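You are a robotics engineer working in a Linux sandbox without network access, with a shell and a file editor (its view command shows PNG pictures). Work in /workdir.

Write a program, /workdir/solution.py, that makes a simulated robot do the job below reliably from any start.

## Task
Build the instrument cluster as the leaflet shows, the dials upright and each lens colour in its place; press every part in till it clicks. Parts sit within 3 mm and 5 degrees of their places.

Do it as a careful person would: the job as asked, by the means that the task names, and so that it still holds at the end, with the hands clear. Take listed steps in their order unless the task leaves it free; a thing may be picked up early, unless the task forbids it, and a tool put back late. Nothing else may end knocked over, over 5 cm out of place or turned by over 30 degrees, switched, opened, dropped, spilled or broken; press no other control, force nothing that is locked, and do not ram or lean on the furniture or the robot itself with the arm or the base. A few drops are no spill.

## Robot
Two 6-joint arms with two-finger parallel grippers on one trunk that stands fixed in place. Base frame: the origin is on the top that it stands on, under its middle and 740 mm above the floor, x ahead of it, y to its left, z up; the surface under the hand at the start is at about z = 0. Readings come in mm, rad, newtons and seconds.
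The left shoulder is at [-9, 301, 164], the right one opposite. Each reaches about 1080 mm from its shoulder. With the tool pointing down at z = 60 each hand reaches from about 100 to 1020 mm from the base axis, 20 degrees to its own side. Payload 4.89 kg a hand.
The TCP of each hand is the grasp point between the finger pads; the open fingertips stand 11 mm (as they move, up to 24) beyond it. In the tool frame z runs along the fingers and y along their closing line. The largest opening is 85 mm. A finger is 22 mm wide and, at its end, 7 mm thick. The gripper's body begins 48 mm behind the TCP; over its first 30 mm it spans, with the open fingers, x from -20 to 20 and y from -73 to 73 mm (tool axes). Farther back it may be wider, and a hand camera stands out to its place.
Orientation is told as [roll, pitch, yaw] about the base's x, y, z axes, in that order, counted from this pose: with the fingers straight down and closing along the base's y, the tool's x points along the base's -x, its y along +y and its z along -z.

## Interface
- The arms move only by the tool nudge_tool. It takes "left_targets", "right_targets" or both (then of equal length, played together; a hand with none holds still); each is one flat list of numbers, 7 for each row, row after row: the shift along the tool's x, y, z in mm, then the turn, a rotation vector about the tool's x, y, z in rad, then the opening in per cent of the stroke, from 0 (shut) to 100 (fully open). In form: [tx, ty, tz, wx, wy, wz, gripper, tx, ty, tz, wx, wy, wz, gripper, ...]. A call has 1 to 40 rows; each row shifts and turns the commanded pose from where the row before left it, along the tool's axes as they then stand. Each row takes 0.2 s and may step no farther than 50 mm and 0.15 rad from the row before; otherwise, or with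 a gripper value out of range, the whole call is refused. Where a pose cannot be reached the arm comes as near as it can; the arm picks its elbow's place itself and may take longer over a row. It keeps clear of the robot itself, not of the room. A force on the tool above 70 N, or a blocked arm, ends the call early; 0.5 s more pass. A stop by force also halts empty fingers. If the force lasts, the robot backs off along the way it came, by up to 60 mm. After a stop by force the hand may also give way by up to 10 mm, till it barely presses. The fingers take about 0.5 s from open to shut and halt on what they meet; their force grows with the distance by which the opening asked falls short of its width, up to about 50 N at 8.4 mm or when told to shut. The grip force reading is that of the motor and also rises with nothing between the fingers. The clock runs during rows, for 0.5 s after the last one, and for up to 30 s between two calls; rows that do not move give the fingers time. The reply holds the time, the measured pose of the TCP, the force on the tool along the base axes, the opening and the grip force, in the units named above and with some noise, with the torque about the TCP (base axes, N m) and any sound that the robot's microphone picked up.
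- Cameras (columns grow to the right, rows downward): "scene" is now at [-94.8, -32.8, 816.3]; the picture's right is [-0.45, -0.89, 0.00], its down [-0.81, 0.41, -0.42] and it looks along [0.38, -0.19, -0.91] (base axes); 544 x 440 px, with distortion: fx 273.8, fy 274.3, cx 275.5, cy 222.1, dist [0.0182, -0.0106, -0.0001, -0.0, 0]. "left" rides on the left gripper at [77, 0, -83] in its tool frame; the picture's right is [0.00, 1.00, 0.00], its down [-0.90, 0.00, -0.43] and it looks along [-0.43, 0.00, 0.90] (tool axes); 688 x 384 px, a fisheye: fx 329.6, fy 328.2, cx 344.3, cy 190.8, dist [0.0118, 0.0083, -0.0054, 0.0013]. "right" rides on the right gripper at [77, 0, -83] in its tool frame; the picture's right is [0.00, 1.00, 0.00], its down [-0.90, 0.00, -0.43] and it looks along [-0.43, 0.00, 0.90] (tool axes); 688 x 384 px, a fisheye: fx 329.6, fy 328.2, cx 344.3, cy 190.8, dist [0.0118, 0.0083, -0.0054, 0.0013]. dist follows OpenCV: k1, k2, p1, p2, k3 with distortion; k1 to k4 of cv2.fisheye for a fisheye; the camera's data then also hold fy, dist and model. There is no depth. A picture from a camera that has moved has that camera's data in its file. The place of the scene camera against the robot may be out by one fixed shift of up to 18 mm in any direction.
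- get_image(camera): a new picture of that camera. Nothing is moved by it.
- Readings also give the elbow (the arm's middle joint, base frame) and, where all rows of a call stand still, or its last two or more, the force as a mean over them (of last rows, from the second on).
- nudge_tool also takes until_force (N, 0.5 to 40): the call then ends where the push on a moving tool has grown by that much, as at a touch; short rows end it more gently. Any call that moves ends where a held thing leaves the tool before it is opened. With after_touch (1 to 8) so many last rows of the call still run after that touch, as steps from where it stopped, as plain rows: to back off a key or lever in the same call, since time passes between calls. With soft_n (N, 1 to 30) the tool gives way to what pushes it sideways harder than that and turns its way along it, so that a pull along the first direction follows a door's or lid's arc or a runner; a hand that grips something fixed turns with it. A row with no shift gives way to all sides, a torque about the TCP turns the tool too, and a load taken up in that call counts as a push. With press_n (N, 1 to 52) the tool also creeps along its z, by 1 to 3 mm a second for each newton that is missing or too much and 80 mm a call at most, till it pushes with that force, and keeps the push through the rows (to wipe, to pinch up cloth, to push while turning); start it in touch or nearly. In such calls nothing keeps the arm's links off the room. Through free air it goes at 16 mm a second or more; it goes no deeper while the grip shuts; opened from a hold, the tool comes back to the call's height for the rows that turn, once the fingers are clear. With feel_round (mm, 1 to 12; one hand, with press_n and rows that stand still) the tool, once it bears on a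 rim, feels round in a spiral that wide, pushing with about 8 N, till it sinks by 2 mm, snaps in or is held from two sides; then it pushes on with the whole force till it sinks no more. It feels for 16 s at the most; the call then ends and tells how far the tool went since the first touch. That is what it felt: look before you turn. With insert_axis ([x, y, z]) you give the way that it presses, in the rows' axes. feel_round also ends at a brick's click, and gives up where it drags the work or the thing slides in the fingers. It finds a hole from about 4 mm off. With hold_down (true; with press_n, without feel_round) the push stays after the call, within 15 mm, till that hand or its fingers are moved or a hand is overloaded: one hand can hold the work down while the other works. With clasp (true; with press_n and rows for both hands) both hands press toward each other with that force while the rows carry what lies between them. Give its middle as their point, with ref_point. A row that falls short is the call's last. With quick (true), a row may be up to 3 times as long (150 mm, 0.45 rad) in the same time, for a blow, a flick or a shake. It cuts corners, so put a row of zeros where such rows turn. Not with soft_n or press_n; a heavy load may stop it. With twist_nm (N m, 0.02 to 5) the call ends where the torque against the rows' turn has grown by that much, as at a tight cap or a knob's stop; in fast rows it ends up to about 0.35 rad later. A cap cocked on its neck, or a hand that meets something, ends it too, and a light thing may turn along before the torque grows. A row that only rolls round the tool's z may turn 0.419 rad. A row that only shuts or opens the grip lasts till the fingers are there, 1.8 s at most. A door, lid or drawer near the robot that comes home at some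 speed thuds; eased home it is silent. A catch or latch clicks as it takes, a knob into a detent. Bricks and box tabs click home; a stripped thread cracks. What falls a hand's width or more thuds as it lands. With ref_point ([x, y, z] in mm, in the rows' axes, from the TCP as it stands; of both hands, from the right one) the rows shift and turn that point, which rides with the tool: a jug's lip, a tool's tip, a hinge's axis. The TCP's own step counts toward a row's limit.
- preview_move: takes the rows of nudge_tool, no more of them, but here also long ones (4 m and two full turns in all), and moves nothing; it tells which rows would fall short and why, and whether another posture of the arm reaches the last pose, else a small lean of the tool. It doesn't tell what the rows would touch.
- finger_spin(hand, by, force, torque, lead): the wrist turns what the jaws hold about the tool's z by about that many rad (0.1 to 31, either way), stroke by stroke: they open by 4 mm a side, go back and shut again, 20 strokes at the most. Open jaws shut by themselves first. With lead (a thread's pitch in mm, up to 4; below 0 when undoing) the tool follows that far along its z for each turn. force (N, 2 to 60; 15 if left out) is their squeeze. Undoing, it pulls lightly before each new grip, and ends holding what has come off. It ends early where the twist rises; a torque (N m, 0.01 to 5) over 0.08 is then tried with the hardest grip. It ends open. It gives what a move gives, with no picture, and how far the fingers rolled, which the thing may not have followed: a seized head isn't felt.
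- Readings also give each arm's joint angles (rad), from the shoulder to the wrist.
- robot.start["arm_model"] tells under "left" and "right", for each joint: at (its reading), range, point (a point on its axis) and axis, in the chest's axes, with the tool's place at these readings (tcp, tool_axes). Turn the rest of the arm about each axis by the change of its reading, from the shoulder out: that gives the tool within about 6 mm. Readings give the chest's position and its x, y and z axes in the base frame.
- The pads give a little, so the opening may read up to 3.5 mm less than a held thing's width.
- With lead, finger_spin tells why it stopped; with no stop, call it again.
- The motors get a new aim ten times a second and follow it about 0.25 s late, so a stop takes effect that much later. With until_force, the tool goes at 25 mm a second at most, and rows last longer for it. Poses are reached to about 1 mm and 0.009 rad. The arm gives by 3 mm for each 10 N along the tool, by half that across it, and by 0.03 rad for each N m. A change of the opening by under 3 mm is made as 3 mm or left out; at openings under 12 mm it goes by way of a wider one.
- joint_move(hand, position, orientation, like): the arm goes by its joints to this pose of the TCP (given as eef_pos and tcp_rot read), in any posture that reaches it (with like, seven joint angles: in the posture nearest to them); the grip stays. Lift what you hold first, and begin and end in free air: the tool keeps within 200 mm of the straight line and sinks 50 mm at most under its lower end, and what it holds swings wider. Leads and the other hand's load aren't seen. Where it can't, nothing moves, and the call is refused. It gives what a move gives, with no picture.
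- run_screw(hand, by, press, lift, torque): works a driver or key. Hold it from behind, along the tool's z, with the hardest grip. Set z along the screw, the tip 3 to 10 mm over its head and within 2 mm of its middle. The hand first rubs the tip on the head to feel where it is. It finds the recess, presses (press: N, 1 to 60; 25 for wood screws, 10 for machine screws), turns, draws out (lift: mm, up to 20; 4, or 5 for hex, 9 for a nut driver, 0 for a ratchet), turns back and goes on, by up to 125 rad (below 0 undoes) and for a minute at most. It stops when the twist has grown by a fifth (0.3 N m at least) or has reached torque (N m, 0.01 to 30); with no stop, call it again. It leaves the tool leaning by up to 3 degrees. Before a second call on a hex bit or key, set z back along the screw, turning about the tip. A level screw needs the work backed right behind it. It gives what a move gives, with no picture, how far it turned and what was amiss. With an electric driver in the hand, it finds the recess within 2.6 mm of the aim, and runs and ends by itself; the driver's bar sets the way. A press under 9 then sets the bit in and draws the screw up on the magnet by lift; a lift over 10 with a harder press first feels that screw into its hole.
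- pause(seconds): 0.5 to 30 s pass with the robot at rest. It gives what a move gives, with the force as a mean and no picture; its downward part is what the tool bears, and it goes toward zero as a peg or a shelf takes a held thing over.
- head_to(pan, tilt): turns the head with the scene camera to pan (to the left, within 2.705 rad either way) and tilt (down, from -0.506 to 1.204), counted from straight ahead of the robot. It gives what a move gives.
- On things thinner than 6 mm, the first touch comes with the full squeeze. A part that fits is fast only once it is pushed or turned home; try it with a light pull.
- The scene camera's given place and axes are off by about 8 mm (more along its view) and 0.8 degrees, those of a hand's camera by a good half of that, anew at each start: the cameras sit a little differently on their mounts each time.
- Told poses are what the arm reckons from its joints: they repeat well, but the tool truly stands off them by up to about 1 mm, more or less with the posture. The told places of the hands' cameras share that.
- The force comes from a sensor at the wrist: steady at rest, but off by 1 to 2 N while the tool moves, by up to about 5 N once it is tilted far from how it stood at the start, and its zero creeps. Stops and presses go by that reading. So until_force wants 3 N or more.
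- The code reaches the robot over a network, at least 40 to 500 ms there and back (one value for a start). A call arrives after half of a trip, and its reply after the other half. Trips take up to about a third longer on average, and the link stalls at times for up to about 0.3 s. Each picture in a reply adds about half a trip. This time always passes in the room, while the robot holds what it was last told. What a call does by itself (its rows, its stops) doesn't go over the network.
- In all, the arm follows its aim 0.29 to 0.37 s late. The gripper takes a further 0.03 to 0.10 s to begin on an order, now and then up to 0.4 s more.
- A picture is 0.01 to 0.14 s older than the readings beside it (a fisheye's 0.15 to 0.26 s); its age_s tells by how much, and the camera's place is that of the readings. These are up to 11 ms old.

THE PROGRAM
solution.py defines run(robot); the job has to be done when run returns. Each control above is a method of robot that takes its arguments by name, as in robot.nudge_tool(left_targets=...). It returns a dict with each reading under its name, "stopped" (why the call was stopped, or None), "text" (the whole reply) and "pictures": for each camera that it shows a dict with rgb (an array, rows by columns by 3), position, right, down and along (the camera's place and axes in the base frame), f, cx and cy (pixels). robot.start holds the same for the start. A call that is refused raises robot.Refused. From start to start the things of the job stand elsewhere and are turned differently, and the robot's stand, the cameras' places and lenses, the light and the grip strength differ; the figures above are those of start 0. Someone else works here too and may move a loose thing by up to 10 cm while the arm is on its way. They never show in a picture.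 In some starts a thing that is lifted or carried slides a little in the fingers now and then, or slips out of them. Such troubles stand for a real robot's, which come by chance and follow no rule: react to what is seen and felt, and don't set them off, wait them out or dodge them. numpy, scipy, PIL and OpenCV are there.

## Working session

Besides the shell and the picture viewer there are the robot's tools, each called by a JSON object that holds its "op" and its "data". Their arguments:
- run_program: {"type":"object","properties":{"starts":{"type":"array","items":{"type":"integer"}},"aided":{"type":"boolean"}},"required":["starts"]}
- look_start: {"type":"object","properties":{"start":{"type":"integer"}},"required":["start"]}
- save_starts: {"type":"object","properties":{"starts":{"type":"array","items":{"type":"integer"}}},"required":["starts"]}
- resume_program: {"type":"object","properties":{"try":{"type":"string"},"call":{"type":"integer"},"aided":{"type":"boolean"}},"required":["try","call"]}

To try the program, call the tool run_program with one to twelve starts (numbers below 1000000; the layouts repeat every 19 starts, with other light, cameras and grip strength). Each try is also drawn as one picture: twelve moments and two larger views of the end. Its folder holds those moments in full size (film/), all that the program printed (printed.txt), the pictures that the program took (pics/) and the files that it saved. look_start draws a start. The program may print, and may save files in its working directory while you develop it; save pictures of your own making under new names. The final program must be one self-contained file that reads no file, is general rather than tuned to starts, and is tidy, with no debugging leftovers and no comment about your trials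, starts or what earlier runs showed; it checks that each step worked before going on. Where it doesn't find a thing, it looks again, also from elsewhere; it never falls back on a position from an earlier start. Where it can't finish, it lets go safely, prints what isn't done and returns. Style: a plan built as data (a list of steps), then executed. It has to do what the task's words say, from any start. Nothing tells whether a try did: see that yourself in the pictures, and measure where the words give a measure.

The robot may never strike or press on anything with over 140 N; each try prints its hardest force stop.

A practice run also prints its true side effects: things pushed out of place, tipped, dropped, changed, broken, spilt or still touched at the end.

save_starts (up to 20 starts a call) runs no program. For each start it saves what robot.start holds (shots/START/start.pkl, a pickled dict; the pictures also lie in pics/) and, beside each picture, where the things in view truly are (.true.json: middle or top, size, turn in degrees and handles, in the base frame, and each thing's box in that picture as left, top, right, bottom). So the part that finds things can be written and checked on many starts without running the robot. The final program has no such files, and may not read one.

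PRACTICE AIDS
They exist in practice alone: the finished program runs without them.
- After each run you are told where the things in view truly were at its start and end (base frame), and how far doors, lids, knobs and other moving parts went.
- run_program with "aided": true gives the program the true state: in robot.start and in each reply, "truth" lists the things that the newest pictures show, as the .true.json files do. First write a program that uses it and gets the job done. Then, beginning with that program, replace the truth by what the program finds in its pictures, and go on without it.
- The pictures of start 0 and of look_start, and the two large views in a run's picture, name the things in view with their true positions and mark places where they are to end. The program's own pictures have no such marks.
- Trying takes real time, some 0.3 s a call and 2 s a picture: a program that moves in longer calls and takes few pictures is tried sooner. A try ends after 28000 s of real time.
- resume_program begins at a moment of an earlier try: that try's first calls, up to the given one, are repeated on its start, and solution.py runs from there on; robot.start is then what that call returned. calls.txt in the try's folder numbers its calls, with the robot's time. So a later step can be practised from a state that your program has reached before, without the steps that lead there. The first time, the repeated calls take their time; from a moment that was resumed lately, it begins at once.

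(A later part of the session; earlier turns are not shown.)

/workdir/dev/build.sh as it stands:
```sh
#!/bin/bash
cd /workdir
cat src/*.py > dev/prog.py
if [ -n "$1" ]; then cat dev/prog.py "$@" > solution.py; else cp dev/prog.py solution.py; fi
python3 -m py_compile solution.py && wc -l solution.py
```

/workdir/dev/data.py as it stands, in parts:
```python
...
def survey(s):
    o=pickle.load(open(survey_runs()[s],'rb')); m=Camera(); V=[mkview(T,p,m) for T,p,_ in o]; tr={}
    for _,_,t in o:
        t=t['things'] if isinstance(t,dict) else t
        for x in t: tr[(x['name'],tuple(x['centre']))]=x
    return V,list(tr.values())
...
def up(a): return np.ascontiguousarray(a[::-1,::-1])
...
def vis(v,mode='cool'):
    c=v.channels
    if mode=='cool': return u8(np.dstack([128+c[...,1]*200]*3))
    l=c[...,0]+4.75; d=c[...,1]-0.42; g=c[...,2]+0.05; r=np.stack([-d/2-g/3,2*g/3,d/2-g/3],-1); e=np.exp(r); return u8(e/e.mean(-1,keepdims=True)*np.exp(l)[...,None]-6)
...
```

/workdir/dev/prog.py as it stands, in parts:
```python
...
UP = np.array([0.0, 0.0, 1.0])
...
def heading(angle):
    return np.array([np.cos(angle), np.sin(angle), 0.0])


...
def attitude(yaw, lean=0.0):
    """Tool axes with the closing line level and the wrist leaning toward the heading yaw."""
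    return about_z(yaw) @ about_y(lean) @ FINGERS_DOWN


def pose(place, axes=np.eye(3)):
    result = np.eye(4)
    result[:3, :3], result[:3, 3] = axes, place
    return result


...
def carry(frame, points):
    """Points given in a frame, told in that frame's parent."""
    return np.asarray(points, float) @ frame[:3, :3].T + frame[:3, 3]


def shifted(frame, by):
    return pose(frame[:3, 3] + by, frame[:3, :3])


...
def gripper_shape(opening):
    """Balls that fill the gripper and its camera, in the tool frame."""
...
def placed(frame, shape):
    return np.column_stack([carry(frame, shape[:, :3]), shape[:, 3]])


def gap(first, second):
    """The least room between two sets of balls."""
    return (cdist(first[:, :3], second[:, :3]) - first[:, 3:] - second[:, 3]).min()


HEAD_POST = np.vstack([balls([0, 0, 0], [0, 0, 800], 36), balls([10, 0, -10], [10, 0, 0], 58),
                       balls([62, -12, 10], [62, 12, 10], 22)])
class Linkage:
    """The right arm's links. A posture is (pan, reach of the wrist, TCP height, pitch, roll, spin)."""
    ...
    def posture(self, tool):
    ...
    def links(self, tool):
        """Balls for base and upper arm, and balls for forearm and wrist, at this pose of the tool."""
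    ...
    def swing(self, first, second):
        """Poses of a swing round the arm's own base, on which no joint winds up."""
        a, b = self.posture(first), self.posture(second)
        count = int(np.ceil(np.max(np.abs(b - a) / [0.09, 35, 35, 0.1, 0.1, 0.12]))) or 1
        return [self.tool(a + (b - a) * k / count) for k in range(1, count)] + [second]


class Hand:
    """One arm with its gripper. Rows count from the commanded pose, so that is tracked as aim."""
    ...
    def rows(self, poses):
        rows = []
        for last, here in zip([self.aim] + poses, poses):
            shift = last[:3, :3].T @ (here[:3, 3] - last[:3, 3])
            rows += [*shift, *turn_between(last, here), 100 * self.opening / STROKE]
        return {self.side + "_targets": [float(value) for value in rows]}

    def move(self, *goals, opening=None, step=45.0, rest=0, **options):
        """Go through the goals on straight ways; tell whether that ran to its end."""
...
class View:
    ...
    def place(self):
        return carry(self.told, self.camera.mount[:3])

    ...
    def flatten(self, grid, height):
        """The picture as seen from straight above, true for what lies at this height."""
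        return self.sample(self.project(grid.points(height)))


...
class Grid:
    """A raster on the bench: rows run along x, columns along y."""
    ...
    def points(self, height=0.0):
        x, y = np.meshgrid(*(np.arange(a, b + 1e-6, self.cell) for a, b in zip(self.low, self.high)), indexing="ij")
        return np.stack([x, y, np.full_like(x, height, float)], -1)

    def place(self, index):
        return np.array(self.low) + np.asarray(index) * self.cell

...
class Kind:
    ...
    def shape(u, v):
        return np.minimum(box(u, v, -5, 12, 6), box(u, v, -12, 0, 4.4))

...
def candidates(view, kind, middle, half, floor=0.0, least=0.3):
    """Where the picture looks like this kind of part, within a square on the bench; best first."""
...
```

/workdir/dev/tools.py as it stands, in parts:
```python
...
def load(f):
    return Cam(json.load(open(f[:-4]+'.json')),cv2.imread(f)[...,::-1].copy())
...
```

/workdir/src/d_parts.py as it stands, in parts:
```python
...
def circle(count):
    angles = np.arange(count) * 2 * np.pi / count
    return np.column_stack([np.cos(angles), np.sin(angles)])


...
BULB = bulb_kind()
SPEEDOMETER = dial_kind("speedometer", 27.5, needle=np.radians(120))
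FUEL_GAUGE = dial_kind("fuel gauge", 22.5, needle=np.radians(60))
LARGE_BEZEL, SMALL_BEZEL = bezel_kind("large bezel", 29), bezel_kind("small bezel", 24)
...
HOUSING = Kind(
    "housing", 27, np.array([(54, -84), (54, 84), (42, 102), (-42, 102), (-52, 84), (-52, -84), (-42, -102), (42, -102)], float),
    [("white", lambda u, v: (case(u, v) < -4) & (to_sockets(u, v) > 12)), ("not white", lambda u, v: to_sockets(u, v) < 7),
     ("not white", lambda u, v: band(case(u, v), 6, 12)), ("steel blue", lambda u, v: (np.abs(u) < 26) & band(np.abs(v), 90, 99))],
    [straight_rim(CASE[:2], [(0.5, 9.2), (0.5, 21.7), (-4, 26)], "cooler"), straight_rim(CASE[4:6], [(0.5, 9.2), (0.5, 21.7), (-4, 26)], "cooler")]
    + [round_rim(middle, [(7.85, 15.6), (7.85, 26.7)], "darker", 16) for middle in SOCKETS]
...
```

```bash
cd /workdir; cat dev/data.py dev/p9.py dev/p10.py dev/t_survey.py dev/t_close.py dev/lay.py dev/sheet.py; ls runs shots pics
```

```text
import glob,pickle,json,os,sys
from prog import *
from tools import save,grid as tile
START=pickle.load(open('/workdir/shots/0/start.pkl','rb')); LK=Linkage(START)
def survey_runs(): return {int(f.split('start')[1].split('/')[0]):f for f in sorted(glob.glob('/workdir/runs/01[345]_*/survey.pkl'))}
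def mkview(T,p,mount,w=85):
    return View(p,T,mount,np.vstack([*LK.links(T),HEAD_POST,placed(T,gripper_shape(w))]))
def survey(s):
    o=pickle.load(open(survey_runs()[s],'rb')); m=Camera(); V=[mkview(T,p,m) for T,p,_ in o]; tr={}
    for _,_,t in o:
        t=t['things'] if isinstance(t,dict) else t
        for x in t: tr[(x['name'],tuple(x['centre']))]=x
    return V,list(tr.values())
def u8(a): return np.clip(a,0,255).astype(np.uint8)
def up(a): return np.ascontiguousarray(a[::-1,::-1])
def close(s,run='016'):
    o=pickle.load(open(f'/workdir/runs/{run}_start{s}/close.pkl','rb')); m=Camera(); tr={}
    for _,_,t,_ in o:
        t=t['things'] if isinstance(t,dict) else t
        for x in t: tr[(x['name'],tuple(x['centre']))]=x
    return [(mkview(T,p,m),tag,T) for T,p,_,tag in o],list(tr.values())
KINDS={k.name:k for k in (BULB,SPEEDOMETER,FUEL_GAUGE,LARGE_BEZEL,SMALL_BEZEL,ORANGE_LENS,GREEN_LENS,BLUE_LENS,RED_LENS,COVER)}
def kind_of(n): return KINDS.get(n.replace('warning ','').replace('cluster ',''))
def true_part(t):
    k=kind_of(t['name']); cen=np.array(t['centre'],float); a=np.radians(t['yaw']+90)
    if k.needle: cen-=2*heading(a)
    if k is COVER: cen-=heading(a)
    if k is BULB: a-=np.pi/2
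    return Part(k,pose([cen[0],cen[1],t['foot_top_z'][0]],about_z(a)))
def vis(v,mode='cool'):
    c=v.channels
    if mode=='cool': return u8(np.dstack([128+c[...,1]*200]*3))
    l=c[...,0]+4.75; d=c[...,1]-0.42; g=c[...,2]+0.05; r=np.stack([-d/2-g/3,2*g/3,d/2-g/3],-1); e=np.exp(r); return u8(e/e.mean(-1,keepdims=True)*np.exp(l)[...,None]-6)
def overlay(v,p,size=300,span=4,mode='cool',mag=1.25):
    pts=np.vstack([r.outline(carry(inverse(p.frame),v.place)) for r in p.kind.rims]); px=v.project(carry(p.frame,pts))
    c=(px.max(0)+px.min(0))/2; h=(px.max(0)-px.min(0)).max()/2*mag
    g=np.stack(np.meshgrid(np.linspace(-h,h,size),np.linspace(-h,h,size)),-1)+c
    im=cv2.remap(vis(v,mode),g.astype('f4'),None,cv2.INTER_CUBIC); f=lambda q:tuple(int(x) for x in ((q-c+h)/(2*h)*(size-1)).round())
    for q in px: cv2.circle(im,f(q),1,(255,0,0),-1)
    for q in trace(v,p,span)[1]: cv2.circle(im,f(q),1,(0,255,0),-1)
    return up(im)
def calibrated(s):
    V,tr=close(s); H=candidates(V[3][0],HOUSING,np.array([330,-250.]),60)[0]
    refine(H,[v for v,tag,_ in V if tag=='survey'],(6,4)); sh=refine(H,[v for v,tag,_ in V if tag in('survey','housing')],(14,9,5,3,2,2),True)
    return V,tr,H,sh
from data import *
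import time
from multiprocessing import Pool
cv2.setNumThreads(1)
def one(s):
    V,tr=survey(s); t0=time.time()
    c=sorted([p for v in (V[6],V[7]) for p in candidates(v,HOUSING,np.array([320,-280.]),160,least=0.2)],key=lambda p:-p.score); H=c[0]
    refine(H,V,(8,5)); sh=refine(H,V,(6,4,3,2),True); t1=time.time()
    out=[]
    for i,v in enumerate(V):
        for k in KINDS.values():
            for p in recognise(v,k,v.place+[40,0,0],230,H.place[2]): out.append((k.name,i,p.place,p.yaw,p.score,apart(p.place,v.place)))
    return s,H.place,H.score,sh,t1-t0,time.time()-t1,out,tr
if __name__=='__main__':
    R=Pool(2).map(one,range(19,38)); pickle.dump(R,open('det.pkl','wb'))
from data import *
for s,Hp,hs,sh,t1,t2,out,tr in pickle.load(open('det.pkl','rb')):
    T=[true_part(t) for t in tr if kind_of(t['name'])]; best={id(t):[] for t in T}; fp=[]
    for n,i,p,yaw,sc,d in out:
        m=[t for t in T if t.kind.name==n and apart(t.place,p)<9]
        if m: best[id(m[0])].append((sc,apart(m[0].place,p),abs(wrap(yaw-m[0].yaw))*(n in('bulb','cover','speedometer','fuel gauge'))))
        else:
            o=min(T,key=lambda t:apart(t.place,p)); fp.append((n,round(sc,2),'on '+o.kind.name if apart(o.place,p)<25 else p[:2].round().tolist()))
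    weak=[(t.kind.name,t.place[:2].round().tolist(),np.round(max(best[id(t)] or [0]),2).tolist()) for t in T if not best[id(t)] or max(best[id(t)])[0]<0.7 or max(best[id(t)])[1]>4 or max(best[id(t)])[2]>0.25]
    fb=[f for f in fp if not('bezel' in f[0] and f[2] in('on speedometer','on fuel gauge'))]
    print(s,Hp.round(),'%.2f %.2f %.0fs %.0fs'%(hs,sh,t1,t2),len(T),'weak',weak,'FP',[(a,float(b),c) for a,b,c in fb])
import pickle
SURVEY=[(420,-480,0),(420,-250,0),(420,-20,0),(240,0,0),(120,-10,0),(90,-200,0),(240,-250,0),(240,-480,0),(130,-570,0)]
def run(robot):
    L=Linkage(robot.start); A=Hand(robot,'right'); B=Hand(robot,'left')
    B.move(shifted(B.pose,[0,0,max(0,330-B.pose[2,3])]),pose([400,330,330],attitude(0)))
    out=[]
    for x,y,yaw in SURVEY:
        R=attitude(yaw,0.25); T=pose(np.array([x,y,330.])-R@[77,0,-83],R)
        way=L.swing(A.aim,T)
        if not A.can_go(way): print('no',x,y); continue
        A.move(*way,rest=2)
        r=robot.get_image(camera='right'); out.append((A.pose,r['pictures']['right'],r.get('truth')))
        e=np.linalg.norm(A.pose[:3,3]-T[:3,3])
        if e>5: print(x,y,e)
    pickle.dump(out,open('survey.pkl','wb'))
import pickle
def run(robot):
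    L=Linkage(robot.start); A=Hand(robot,'right'); B=Hand(robot,'left')
    B.move(shifted(B.pose,[0,0,max(0,330-B.pose[2,3])]),pose([400,330,330],attitude(0)))
    out=[]; tr={}
    def shot(T,tag):
        way=L.swing(A.aim,T)
        if not A.can_go(way): print('no',tag); return
        A.move(*way,rest=2)
        r=robot.get_image(camera='right'); out.append((A.pose,r['pictures']['right'],r.get('truth'),tag))
        t=r['truth']; t=t['things'] if isinstance(t,dict) else t
        for x in t: tr[(x['name'],tuple(x['centre']))]=x
    for x,y in [(420,-480),(420,-20),(240,0),(240,-250),(240,-480)]:
        R=attitude(0,0.25); shot(pose(np.array([x,y,330.])-R@[77,0,-83],R),'survey')
    H=np.array([335,-255.,15])
    for yaw,lean,d in [(0,0.1,230),(1.57,0,190),(0.8,0.6,210),(-1.57,0,190),(-0.8,0.6,210),(0,0.45,170),(0,-0.15,200)]:
        R=attitude(yaw,lean); shot(pose(H-R@np.array([-0.43,0,0.903])*d-R@[77,0,-83],R),'housing')
    done=set()
    for (n,c),t in list(tr.items()):
        if n in done or not any(k in n for k in('bulb','speedo','fuel','cluster','bezel','lens')) or np.hypot(c[0]-60,c[1]+420)<190: continue
        done.add(n); top=t['foot_top_z'][1]
        shot(pose([c[0],c[1],top+110],attitude(0.7,0)),n)
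        shot(pose([c[0],c[1],top+45],attitude(0.7,0)),n)
        shot(pose([c[0],c[1],top+85],attitude(-0.7,0.45)),n)
    pickle.dump(out,open('close.pkl','wb'))
import json,glob,numpy as np,cv2,pickle
def things(s):
    T={}
    for f in glob.glob(f'/workdir/shots/{s}/pics/*.true.json'):
        for t in json.load(open(f))['things']: T[(t['name'],tuple(t['centre']))]=t
    return list(T.values())
if __name__=='__main__':
    ims=[]
    names=set()
    for s in range(19):
        im=np.full((330,440,3),255,np.uint8)
        P=lambda x,y:(int((200-y)*0.45),int((680-x)*0.45))
        for t in things(s):
            n=t['name'];x,y,z=t['centre'];names.add(n)
            col=(0,140,255) if 'orange' in n else (0,160,0) if 'green' in n else (255,0,0) if 'blue l' in n else (0,0,255) if 'red l' in n else (0,200,200) if 'bulb' in n else (0,0,0) if 'cover' in n else (120,120,120) if 'bezel' in n else (200,0,200) if n in('speedometer','fuel gauge') else (200,200,200)
            a=np.radians(t['yaw']);sx,sy=t['size'][:2]
            if 'cover' in n or col==(200,200,200):
                c=[P(x+i*sx/2*np.cos(a)-j*sy/2*np.sin(a),y+i*sx/2*np.sin(a)+j*sy/2*np.cos(a)) for i,j in((1,1),(1,-1),(-1,-1),(-1,1))]
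                cv2.polylines(im,[np.array(c)],True,col,1)
            else: cv2.circle(im,P(x,y),int(max(sx,14)*0.225),col,-1 if 'bezel' not in n else 2)
        cv2.circle(im,P(60,-420),34,(90,90,90),1);cv2.circle(im,P(0,0),25,(90,90,90),1)
        d=pickle.load(open(f'/workdir/shots/{s}/start.pkl','rb'))
        b=np.array(d['arm_model']['right']['point'][0])@np.array(d['chest axes'])+d['chest position']
        cv2.putText(im,f"{s} {b.round(0)} {d['chest axes'][0][1]}",(3,12),0,0.4,(0,0,0),1); cv2.rectangle(im,(0,0),(439,329),(0,0,0),1)
        ims.append(im)
    ims.append(ims[0]*0)
    cv2.imwrite('/workdir/pics/a.png',np.vstack([np.hstack(ims[i:i+4]) for i in range(0,20,4)])); print(names)
import sys,glob,cv2,numpy as np
run=sorted(glob.glob('/workdir/runs/'+sys.argv[1]+'*'))[-1]
f=[x for x in sorted(glob.glob(run+'/pics/*.png')) if '/000_' not in x]
sel=eval('f'+sys.argv[2]) if sys.argv[2][0]=='[' else [f[int(i)] for i in sys.argv[2].split(',')]
crop=len(sys.argv)>3
ims=[]
for x in sel:
    im=cv2.imread(x)
    im=cv2.resize(im,(688,384)) if 'scene' in x else im[::-1,::-1]
    if crop: im=cv2.resize(im[20:250,200:490],None,fx=1.4,fy=1.4,interpolation=cv2.INTER_CUBIC)
    im=np.ascontiguousarray(im); cv2.putText(im,x.split('/')[-1][:-4]+' #%d'%f.index(x),(3,im.shape[0]-6),0,0.5,(0,255,255),1); ims.append(im)
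n=4 if crop else 2
while len(ims)%n: ims.append(ims[0]*0)
cv2.imwrite('/workdir/pics/a.png',np.vstack([np.hstack(ims[i:i+n]) for i in range(0,len(ims),n)])); print(len(f))
pics:
a.png
b.png
m0.png
m1.png

runs:
002_start1
003_start12
004_start12
005_start12
006_start12
007_start31
008_start31
009_start31
010_start12
011_start12
012_start20
013_start20
014_start19
014_start21
014_start22
014_start23
014_start24
014_start25
014_start26
014_start27
014_start28
015_start29
015_start30
015_start31
015_start32
015_start33
015_start34
015_start35
015_start36
015_start37
016_start21
016_start30
016_start34

shots:
0
1
10
11
12
13
14
15
16
17
18
2
3
4
5
6
7
8
9
```

View /workdir/start0/pics/000_scene.png

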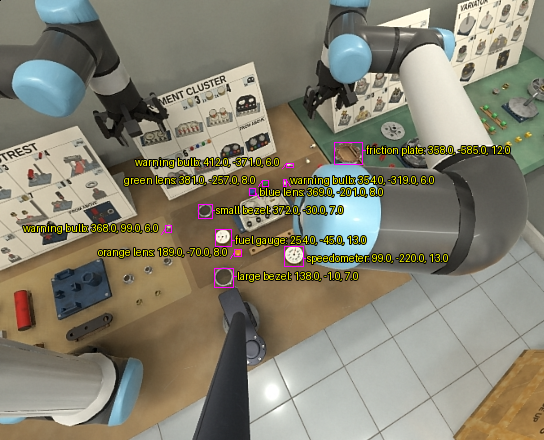

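```bash
cd /workdir/dev; sed -i 's/np.radians(120))/np.radians(125))/; s/np.radians(60))/np.radians(65.5))/' ../src/d_parts.py; ./build.sh; cat > p11.py <<'E'
from data import *
ims=[]
names={}
for s in range(19,38):
    V,tr=survey(s)
    im=np.full((330,440,3),255,np.uint8)
    P=lambda x,y:(int((200-y)*0.45),int((680-x)*0.45))
    for t in tr:
        n=t['name'];x,y,z=t['centre'];names.setdefault(n,[]).append(t['size'])
        col=(0,140,255) if 'orange' in n else (0,160,0) if 'green' in n else (255,0,0) if 'blue l' in n else (0,0,255) if 'red l' in n else (0,200,200) if 'bulb' in n else (0,0,0) if 'cover' in n else (120,120,120) if 'bezel' in n else (200,0,200) if n in('speedometer','fuel gauge') else (200,200,200)
        a=np.radians(t['yaw']);sx,sy=t['size'][:2]
        if 'cover' in n or col==(200,200,200):
            c=[P(x+i*sx/2*np.cos(a)-j*sy/2*np.sin(a),y+i*sx/2*np.sin(a)+j*sy/2*np.cos(a)) for i,j in((1,1),(1,-1),(-1,-1),(-1,1))]
            cv2.polylines(im,[np.array(c)],True,col,1)
        else: cv2.circle(im,P(x,y),int(max(sx,14)*0.225),col,-1 if 'bezel' not in n else 2)
    cv2.circle(im,P(60,-420),34,(90,90,90),1);cv2.circle(im,P(0,0),25,(90,90,90),1)
    H=sorted([p for v in (V[6],V[7]) for p in candidates(v,HOUSING,np.array([320,-280.]),160,least=0.2)],key=lambda p:-p.score)[0]
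    cv2.polylines(im,[np.array([P(*q[:2]) for q in carry(H.frame,HOUSING.footprint@np.eye(2,3))])],True,(255,100,0),2)
    cv2.putText(im,f"{s} {H.place[:2].round()} {H.yaw:.2f}",(3,12),0,0.4,(0,0,0),1); cv2.rectangle(im,(0,0),(439,329),(0,0,0),1)
    ims.append(im)
ims.append(ims[0]*0)
cv2.imwrite('/workdir/pics/a.png',np.vstack([np.hstack(ims[i:i+4]) for i in range(0,20,4)])); print({k:(len(v),v[0]) for k,v in names.items()})
E
python3 p11.py
```

```text
648 solution.py
{'warning bulb': (95, [12.0, 12.0, 24.0]), 'speedometer': (19, [55.0, 59.0, 26.0]), 'fuel gauge': (19, [45.0, 49.0, 26.0]), 'cluster cover': (19, [168.0, 106.0, 40.0]), 'large bezel': (19, [58.0, 58.0, 14.0]), 'small bezel': (19, [48.0, 48.0, 14.0]), 'orange lens': (38, [22.0, 22.0, 16.0]), 'green lens': (19, [22.0, 22.0, 16.0]), 'blue lens': (19, [22.0, 22.0, 16.0]), 'red lens': (19, [22.0, 22.0, 16.0]), 'friction plate': (47, [103.0, 103.0, 3.0]), 'leaflet': (36, [420.0, 193.0, 265.0]), 'footrest nut': (19, [26.0, 26.0, 14.0]), 'footrest washer': (2, [32.0, 32.0, 3.0]), 'undersize nut': (1, [23.0, 23.0, 13.0]), 'clamp nut': (15, [18.0, 18.0, 11.0]), 'crash bar tube': (1, [28.0, 110.0, 28.0])}
```

View /workdir/pics/a.png

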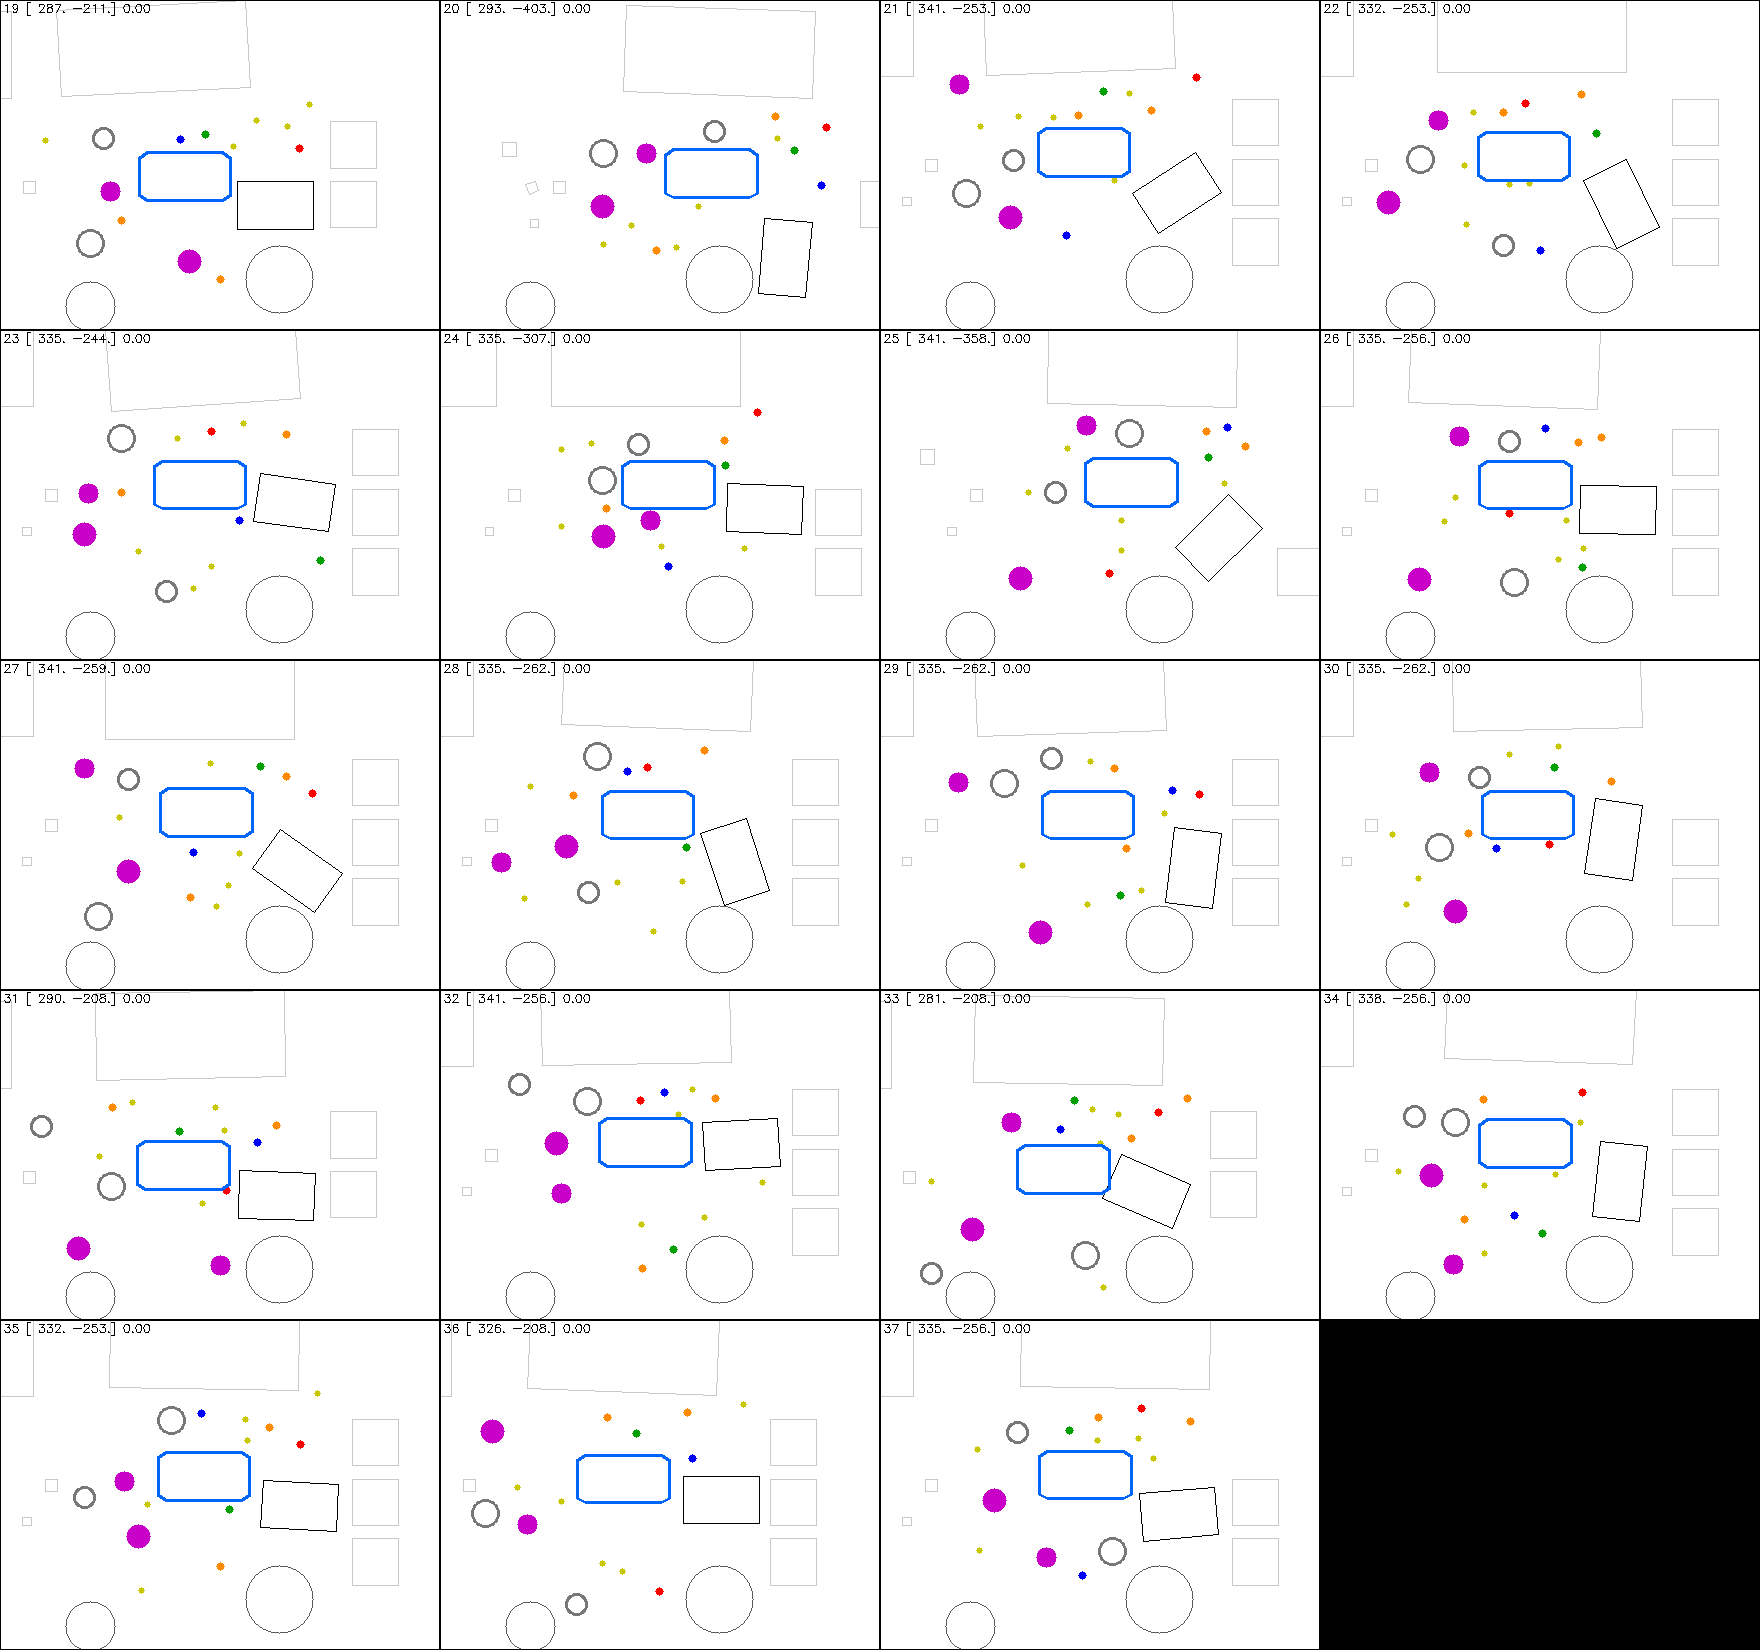

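```bash
cd /workdir/dev; cat > p12.py <<'E'
from data import *
def mosaic(V,g,h=0.0):
    acc=np.zeros(g.points().shape[:2]+(3,),np.float32); best=np.full(acc.shape[:2],1e9)
    for v in V:
        c,cl=v.flatten(g,h); d=np.linalg.norm(g.points()[...,:2]-v.place[:2],axis=-1)+1e9*~cl
        m=d<best; acc[m]=c[m]; best[m]=d[m]
    class X: channels=acc
    return up(vis(X,'rgb'))
if __name__=='__main__':
    ims=[]
    for s in map(int,sys.argv[1:]):
        V,tr=survey(s); ims.append(mosaic(V,Grid((-60,-720),(600,180),1.0)))
    cv2.imwrite('/workdir/pics/a.png',np.vstack([np.hstack(ims[i:i+2]) for i in range(0,len(ims),2)])[...,::-1])
E
python3 p12.py 22 33 20 31
```

```text
(no output)
```

View /workdir/pics/a.png

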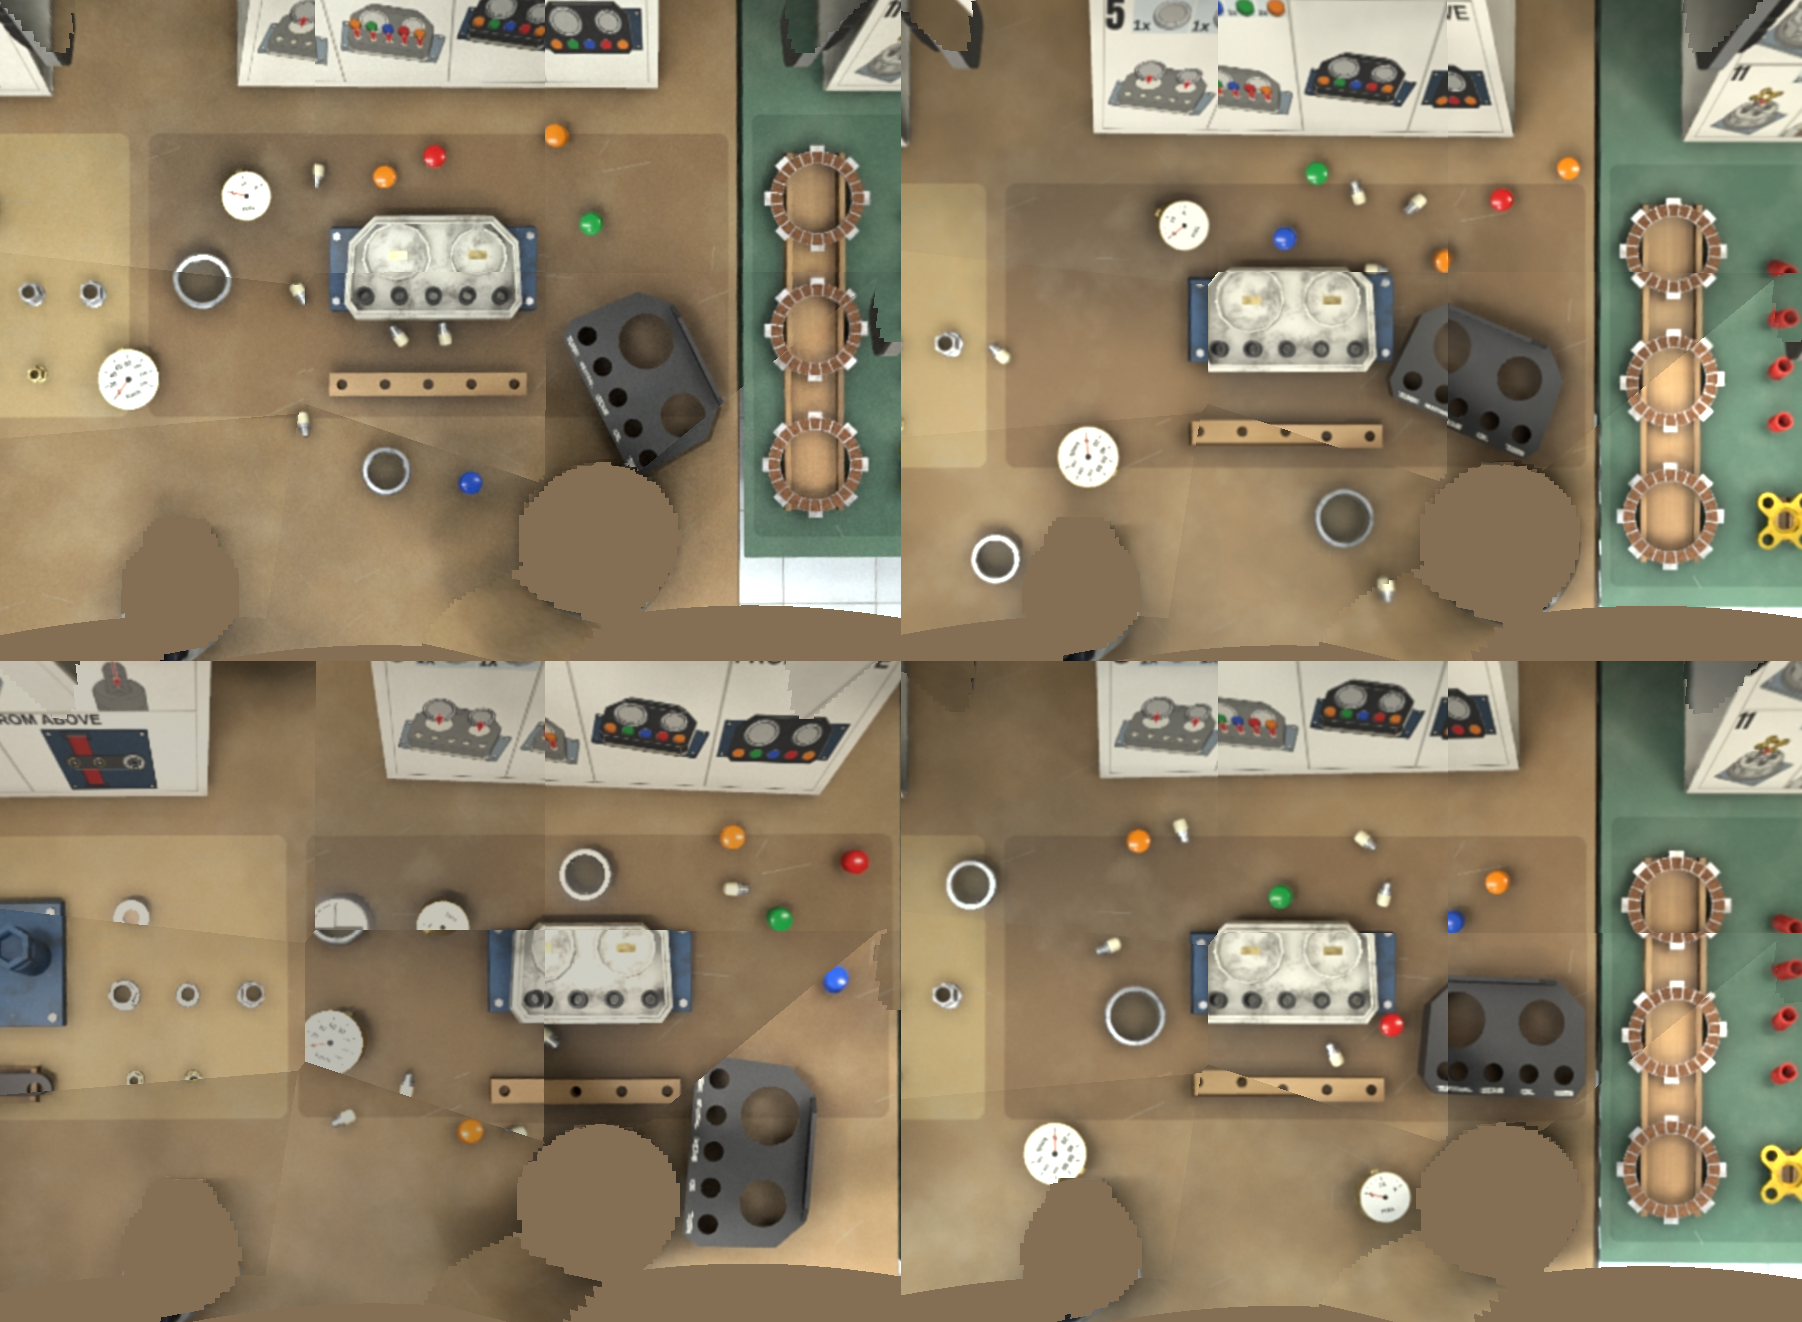

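```bash
cd /workdir/dev
cat > t_map.py <<'E'
import pickle
def run(robot):
    L=Linkage(robot.start); A=Hand(robot,'right'); B=Hand(robot,'left')
    B.move(shifted(B.pose,[0,0,max(0,330-B.pose[2,3])]),pose([400,330,330],attitude(0)))
    A.move(*L.swing(A.aim,pose([380,-280,200],attitude(0))),rest=2)
    rng=np.random.default_rng(1); out=[]
    for n in range(700):
        post=n%4==3
        if n%50==0: A.move(A.aim,opening=rng.choice([25,45,70,85]),rest=4)
        lean=rng.choice([0,0,0.15,0.3,0.45,0.6,0.8,0.96,-0.15,-0.3,-0.45,-0.6]); yaw=rng.uniform(-np.pi,np.pi); z=rng.choice([20,30,50,75,110,160,230])
        if post:
            d=heading(rng.uniform(-1.4,1.2)); P=[pose(d*r+z*UP,attitude(yaw,lean)) for r in np.arange(280,20,-10.)]
        else:
            d=heading(rng.uniform(-0.6,1.0)); P=[pose(L.shoulder*[1,1,0]+d*r+z*UP,attitude(yaw,lean)) for r in np.arange(380,80,-10.)]
        way=L.swing(A.aim,shifted(P[0],[0,0,40])); keep=np.unique(np.linspace(0,len(way)-1,9).round().astype(int)); way=[way[k] for k in keep]
        try: t=robot.preview_move(**A.rows(way+P))['text']
        except robot.Refused as e: t='REFUSED '+str(e)
        out.append((post,lean,yaw,z,A.opening,way,P,t))
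        if n<4: print(t)
    pickle.dump((L.shoulder,out),open('map.pkl','wb'))
E
./build.sh t_map.py 2>&1 || true; ./build.sh dev/t_map.py
```

```text
cat: t_map.py: No such file or directory
648 solution.py
668 solution.py
```

{"op": "run_program", "data": {"starts": [20], "aided": true}}

```text
start 20: the program ran to its end; ended at 91 s after 716 calls; force stops 0; side effects: none; picture: runs/017_start20/film.png
truly, at the start (base frame, mm): warning bulb middle [372.0, -549.0, 6.0], turned 87.0 degrees; warning bulb middle [137.0, -163.0, 6.0], turned -65.0 degrees; warning bulb middle [178.0, -226.0, 6.0], turned 170.0 degrees; warning bulb middle [222.0, -374.0, 6.0], turned 46.0 degrees; warning bulb middle [131.0, -326.0, 6.0], turned -70.0 degrees; speedometer middle [221.0, -161.0, 13.0], turned -116.0 degrees; fuel gauge middle [340.0, -258.0, 13.0], turned 54.0 degrees; cluster cover middle [107.0, -567.0, 20.0], turned 175.0 degrees; large bezel middle [338.0, -163.0, 7.0], turned 163.0 degrees; small bezel middle [387.0, -409.0, 7.0], turned -114.0 degrees; orange lens middle [124.0, -281.0, 8.0], turned -69.0 degrees; green lens middle [345.0, -588.0, 8.0], turned -179.0 degrees; blue lens middle [268.0, -647.0, 8.0], turned 17.0 degrees; red lens middle [397.0, -659.0, 8.0], turned 10.0 degrees; orange lens middle [421.0, -545.0, 8.0], turned -163.0 degrees; footrest washer middle [348.0, 45.0, 12.0], turned -90.0 degrees
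truly, at the end (base frame, mm): warning bulb middle [372.0, -549.0, 6.0], turned 87.0 degrees; warning bulb middle [137.0, -163.0, 6.0], turned -65.0 degrees; warning bulb middle [178.0, -226.0, 6.0], turned 170.0 degrees; warning bulb middle [222.0, -374.0, 6.0], turned 46.0 degrees; warning bulb middle [131.0, -326.0, 6.0], turned -70.0 degrees; speedometer middle [221.0, -161.0, 13.0], turned -116.0 degrees; fuel gauge middle [340.0, -258.0, 13.0], turned 54.0 degrees; cluster cover middle [107.0, -567.0, 20.0], turned 175.0 degrees; large bezel middle [338.0, -163.0, 7.0], turned 163.0 degrees; small bezel middle [387.0, -409.0, 7.0], turned -114.0 degrees; orange lens middle [124.0, -281.0, 8.0], turned -69.0 degrees; green lens middle [345.0, -588.0, 8.0], turned -179.0 degrees; blue lens middle [268.0, -647.0, 8.0], turned 17.0 degrees; red lens middle [397.0, -659.0, 8.0], turned 10.0 degrees; orange lens middle [421.0, -545.0, 8.0], turned -163.0 degrees; leaflet middle [565.0, -422.0, 133.0], turned -92.0 degrees
right hand would fall short: row 20, 21, 22, 23, 24, 25, 26, 27, 28, 29, 30, 31, 32, 33, 34, 35, 36, 37, 38, 39 (row 20: the arm would meet the robot's body; short by 10.0 mm and 0.0 rad; no clear posture reaches the last pose from here)
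right hand would fall short: row 32, 33, 34, 35, 36, 37, 38, 39 (row 32: the arm would meet the robot's body; short by 10.0 mm and 0.0 rad; no clear posture reaches the last pose from here)
right hand would fall short: row 36, 37, 38, 39 (row 36: the arm would meet the robot's body; short by 5.0 mm and 0.0 rad; no clear posture reaches the last pose from here)
right hand would fall short: row 32, 33, 34, 35 (row 32: the arm would meet the robot's body; short by 6.0 mm and 0.0 rad; no clear posture reaches the last pose from here)
```

```bash
cd /workdir/dev; cat > q1.py <<'E'
from data import *
import re,collections
sh,out=pickle.load(open('/workdir/runs/017_start20/map.pkl','rb'))
LK.shoulder=sh
C=collections.Counter(); D=[]
for post,lean,yaw,z,op,way,P,t in out:
    m=re.search(r'\(row (\d+): ([^;]*);',t)
    why=m.group(2) if m else t[:40]; k=int(m.group(1))-1-len(way) if m else len(P)
    C[(post,why,k<=0)]+=1
    if k>0 and max(abs(LK.posture(p)[5]) for p in P[:k+1])<2.9: D.append((post,lean,yaw,z,op,P,k,why))
for k,v in C.items(): print(k,v)
pickle.dump((sh,D),open('map_d.pkl','wb'))
rows=[]
for post,lean,yaw,z,op,P,k,why in D:
    if k>=len(P): continue
    T=P[k]; i,o=LK.links(T); g=placed(T,gripper_shape(op)); p=LK.posture(T)
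    rows.append((post,round(gap(i,o[len(o)//3:])),round(gap(i,g)),round(gap(HEAD_POST,np.vstack([o,g,i]))),round(p[1]),z,round(p[3],2),round(p[4],2),round(p[5],2),why[-12:]))
R=[r for r in rows if not r[0]]; print(len(R))
for r in R[:60]: print(*r[1:])
E
python3 q1.py
```

```text
(False, "the arm would meet the robot's body", False) 466
(True, "the arm would meet the robot's body", False) 88
(True, 'the arm would meet the other arm', True) 30
(True, "the arm would meet the robot's body", True) 30
(False, 'joint 6 at its end (1 is at the shoulder)', False) 27
(False, "the arm would meet the robot's body", True) 21
(True, 'every row is in reach', False) 12
(True, 'the arm would meet the other arm', False) 4
(False, "the arm can't take that pose from this posture", False) 3
(True, 'joint 6 at its end (1 is at the shoulder)', False) 7
(False, 'joint 6 at its end (1 is at the shoulder)', True) 8
(True, 'joint 6 at its end (1 is at the shoulder)', True) 4
440
38 130 71 241 20 0.22 -0.78 -1.87 robot's body
44 13 163 87 230 0.0 0.0 0.91 robot's body
44 23 93 219 110 -0.53 -0.3 -0.46 robot's body
33 93 171 236 20 -0.06 -0.8 -1.49 robot's body
30 35 76 172 50 -0.15 0.26 1.05 robot's body
44 -3 161 207 20 -0.43 0.14 0.31 robot's body
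44 26 154 202 50 -0.56 0.21 -2.82 robot's body
33 102 206 220 50 -0.25 0.77 1.21 robot's body
44 29 168 219 50 -0.52 -0.32 2.64 robot's body
44 21 177 85 230 -0.41 0.45 -2.35 robot's body
44 11 169 196 160 -0.43 -0.43 -0.74 robot's body
26 77 169 199 50 -0.0 -0.45 1.58 robot's body
24 66 166 193 20 -0.19 0.23 -2.28 robot's body
27 25 7 143 75 0.07 -0.13 1.07 robot's body
32 142 171 144 230 0.78 -0.64 -2.6 robot's body
44 17 169 164 160 -0.24 -0.18 -0.62 robot's body
44 12 73 207 110 -0.51 -0.33 -0.52 robot's body
44 39 185 294 75 -0.88 -0.46 -0.35 robot's body
44 28 -6 141 160 -0.01 0.15 1.53 robot's body
44 11 171 97 160 0.22 -0.21 0.75 robot's body
44 -9 72 177 75 -0.27 0.13 0.44 robot's body
44 -3 168 192 160 -0.47 -0.38 -0.63 robot's body
35 1 170 192 30 -0.35 -0.29 -0.66 robot's body
33 30 178 211 20 -0.35 -0.5 -0.92 robot's body
27 7 118 184 30 -0.14 0.05 0.35 robot's body
44 4 60 119 230 -0.21 0.22 0.81 robot's body
32 82 160 208 20 -0.14 -0.27 2.05 robot's body
29 135 176 193 110 0.41 -0.46 -2.34 robot's body
44 6 -1 126 110 0.09 0.12 -0.93 robot's body
42 0 87 180 50 -0.37 0.27 0.6 robot's body
44 30 133 231 30 -0.5 -0.66 -0.84 robot's body
31 98 175 210 50 0.23 0.19 -0.68 robot's body
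44 13 146 87 230 0.0 0.0 -2.15 robot's body
44 22 171 158 230 -0.3 -0.05 -0.16 robot's body
36 19 124 179 50 -0.43 0.43 0.73 robot's body
44 20 175 200 50 -0.39 -0.47 2.31 robot's body
43 17 -50 122 110 0.12 0.28 -1.15 robot's body
44 74 38 148 230 0.0 0.0 -2.38 robot's body
26 73 154 169 110 0.41 -0.18 0.39 robot's body
37 14 93 143 75 -0.12 -0.09 2.46 robot's body
44 11 177 173 75 -0.29 -0.35 2.29 robot's body
34 109 168 222 20 -0.1 0.44 1.34 robot's body
23 127 169 217 30 0.18 -0.41 -2.0 robot's body
44 -3 124 195 160 -0.51 -0.34 2.61 robot's body
44 13 121 217 50 -0.49 -0.36 -0.58 robot's body
30 7 132 189 30 -0.32 -0.32 -0.77 robot's body
44 31 38 145 160 -0.03 -0.15 -1.39 robot's body
44 23 79 208 160 -0.45 0.05 0.11 robot's body
44 30 81 0 230 0.3 0.34 -0.82 this posture
33 118 200 225 30 -0.09 0.59 -1.73 robot's body
44 22 176 154 75 -0.08 -0.13 2.14 robot's body
36 89 173 217 30 -0.25 0.55 1.12 robot's body
27 100 167 179 75 0.2 -0.22 -2.31 robot's body
44 23 169 141 160 -0.08 -0.13 -1.02 robot's body
29 56 112 199 30 0.0 0.0 0.75 robot's body
44 17 160 242 20 -0.73 -0.69 -0.62 robot's body
44 14 88 139 110 0.0 -0.15 1.56 robot's body
32 106 149 211 20 0.0 0.0 1.81 robot's body
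44 7 175 222 50 -0.45 0.06 0.13 robot's body
44 35 -29 130 160 0.3 -0.02 0.06 robot's body
```

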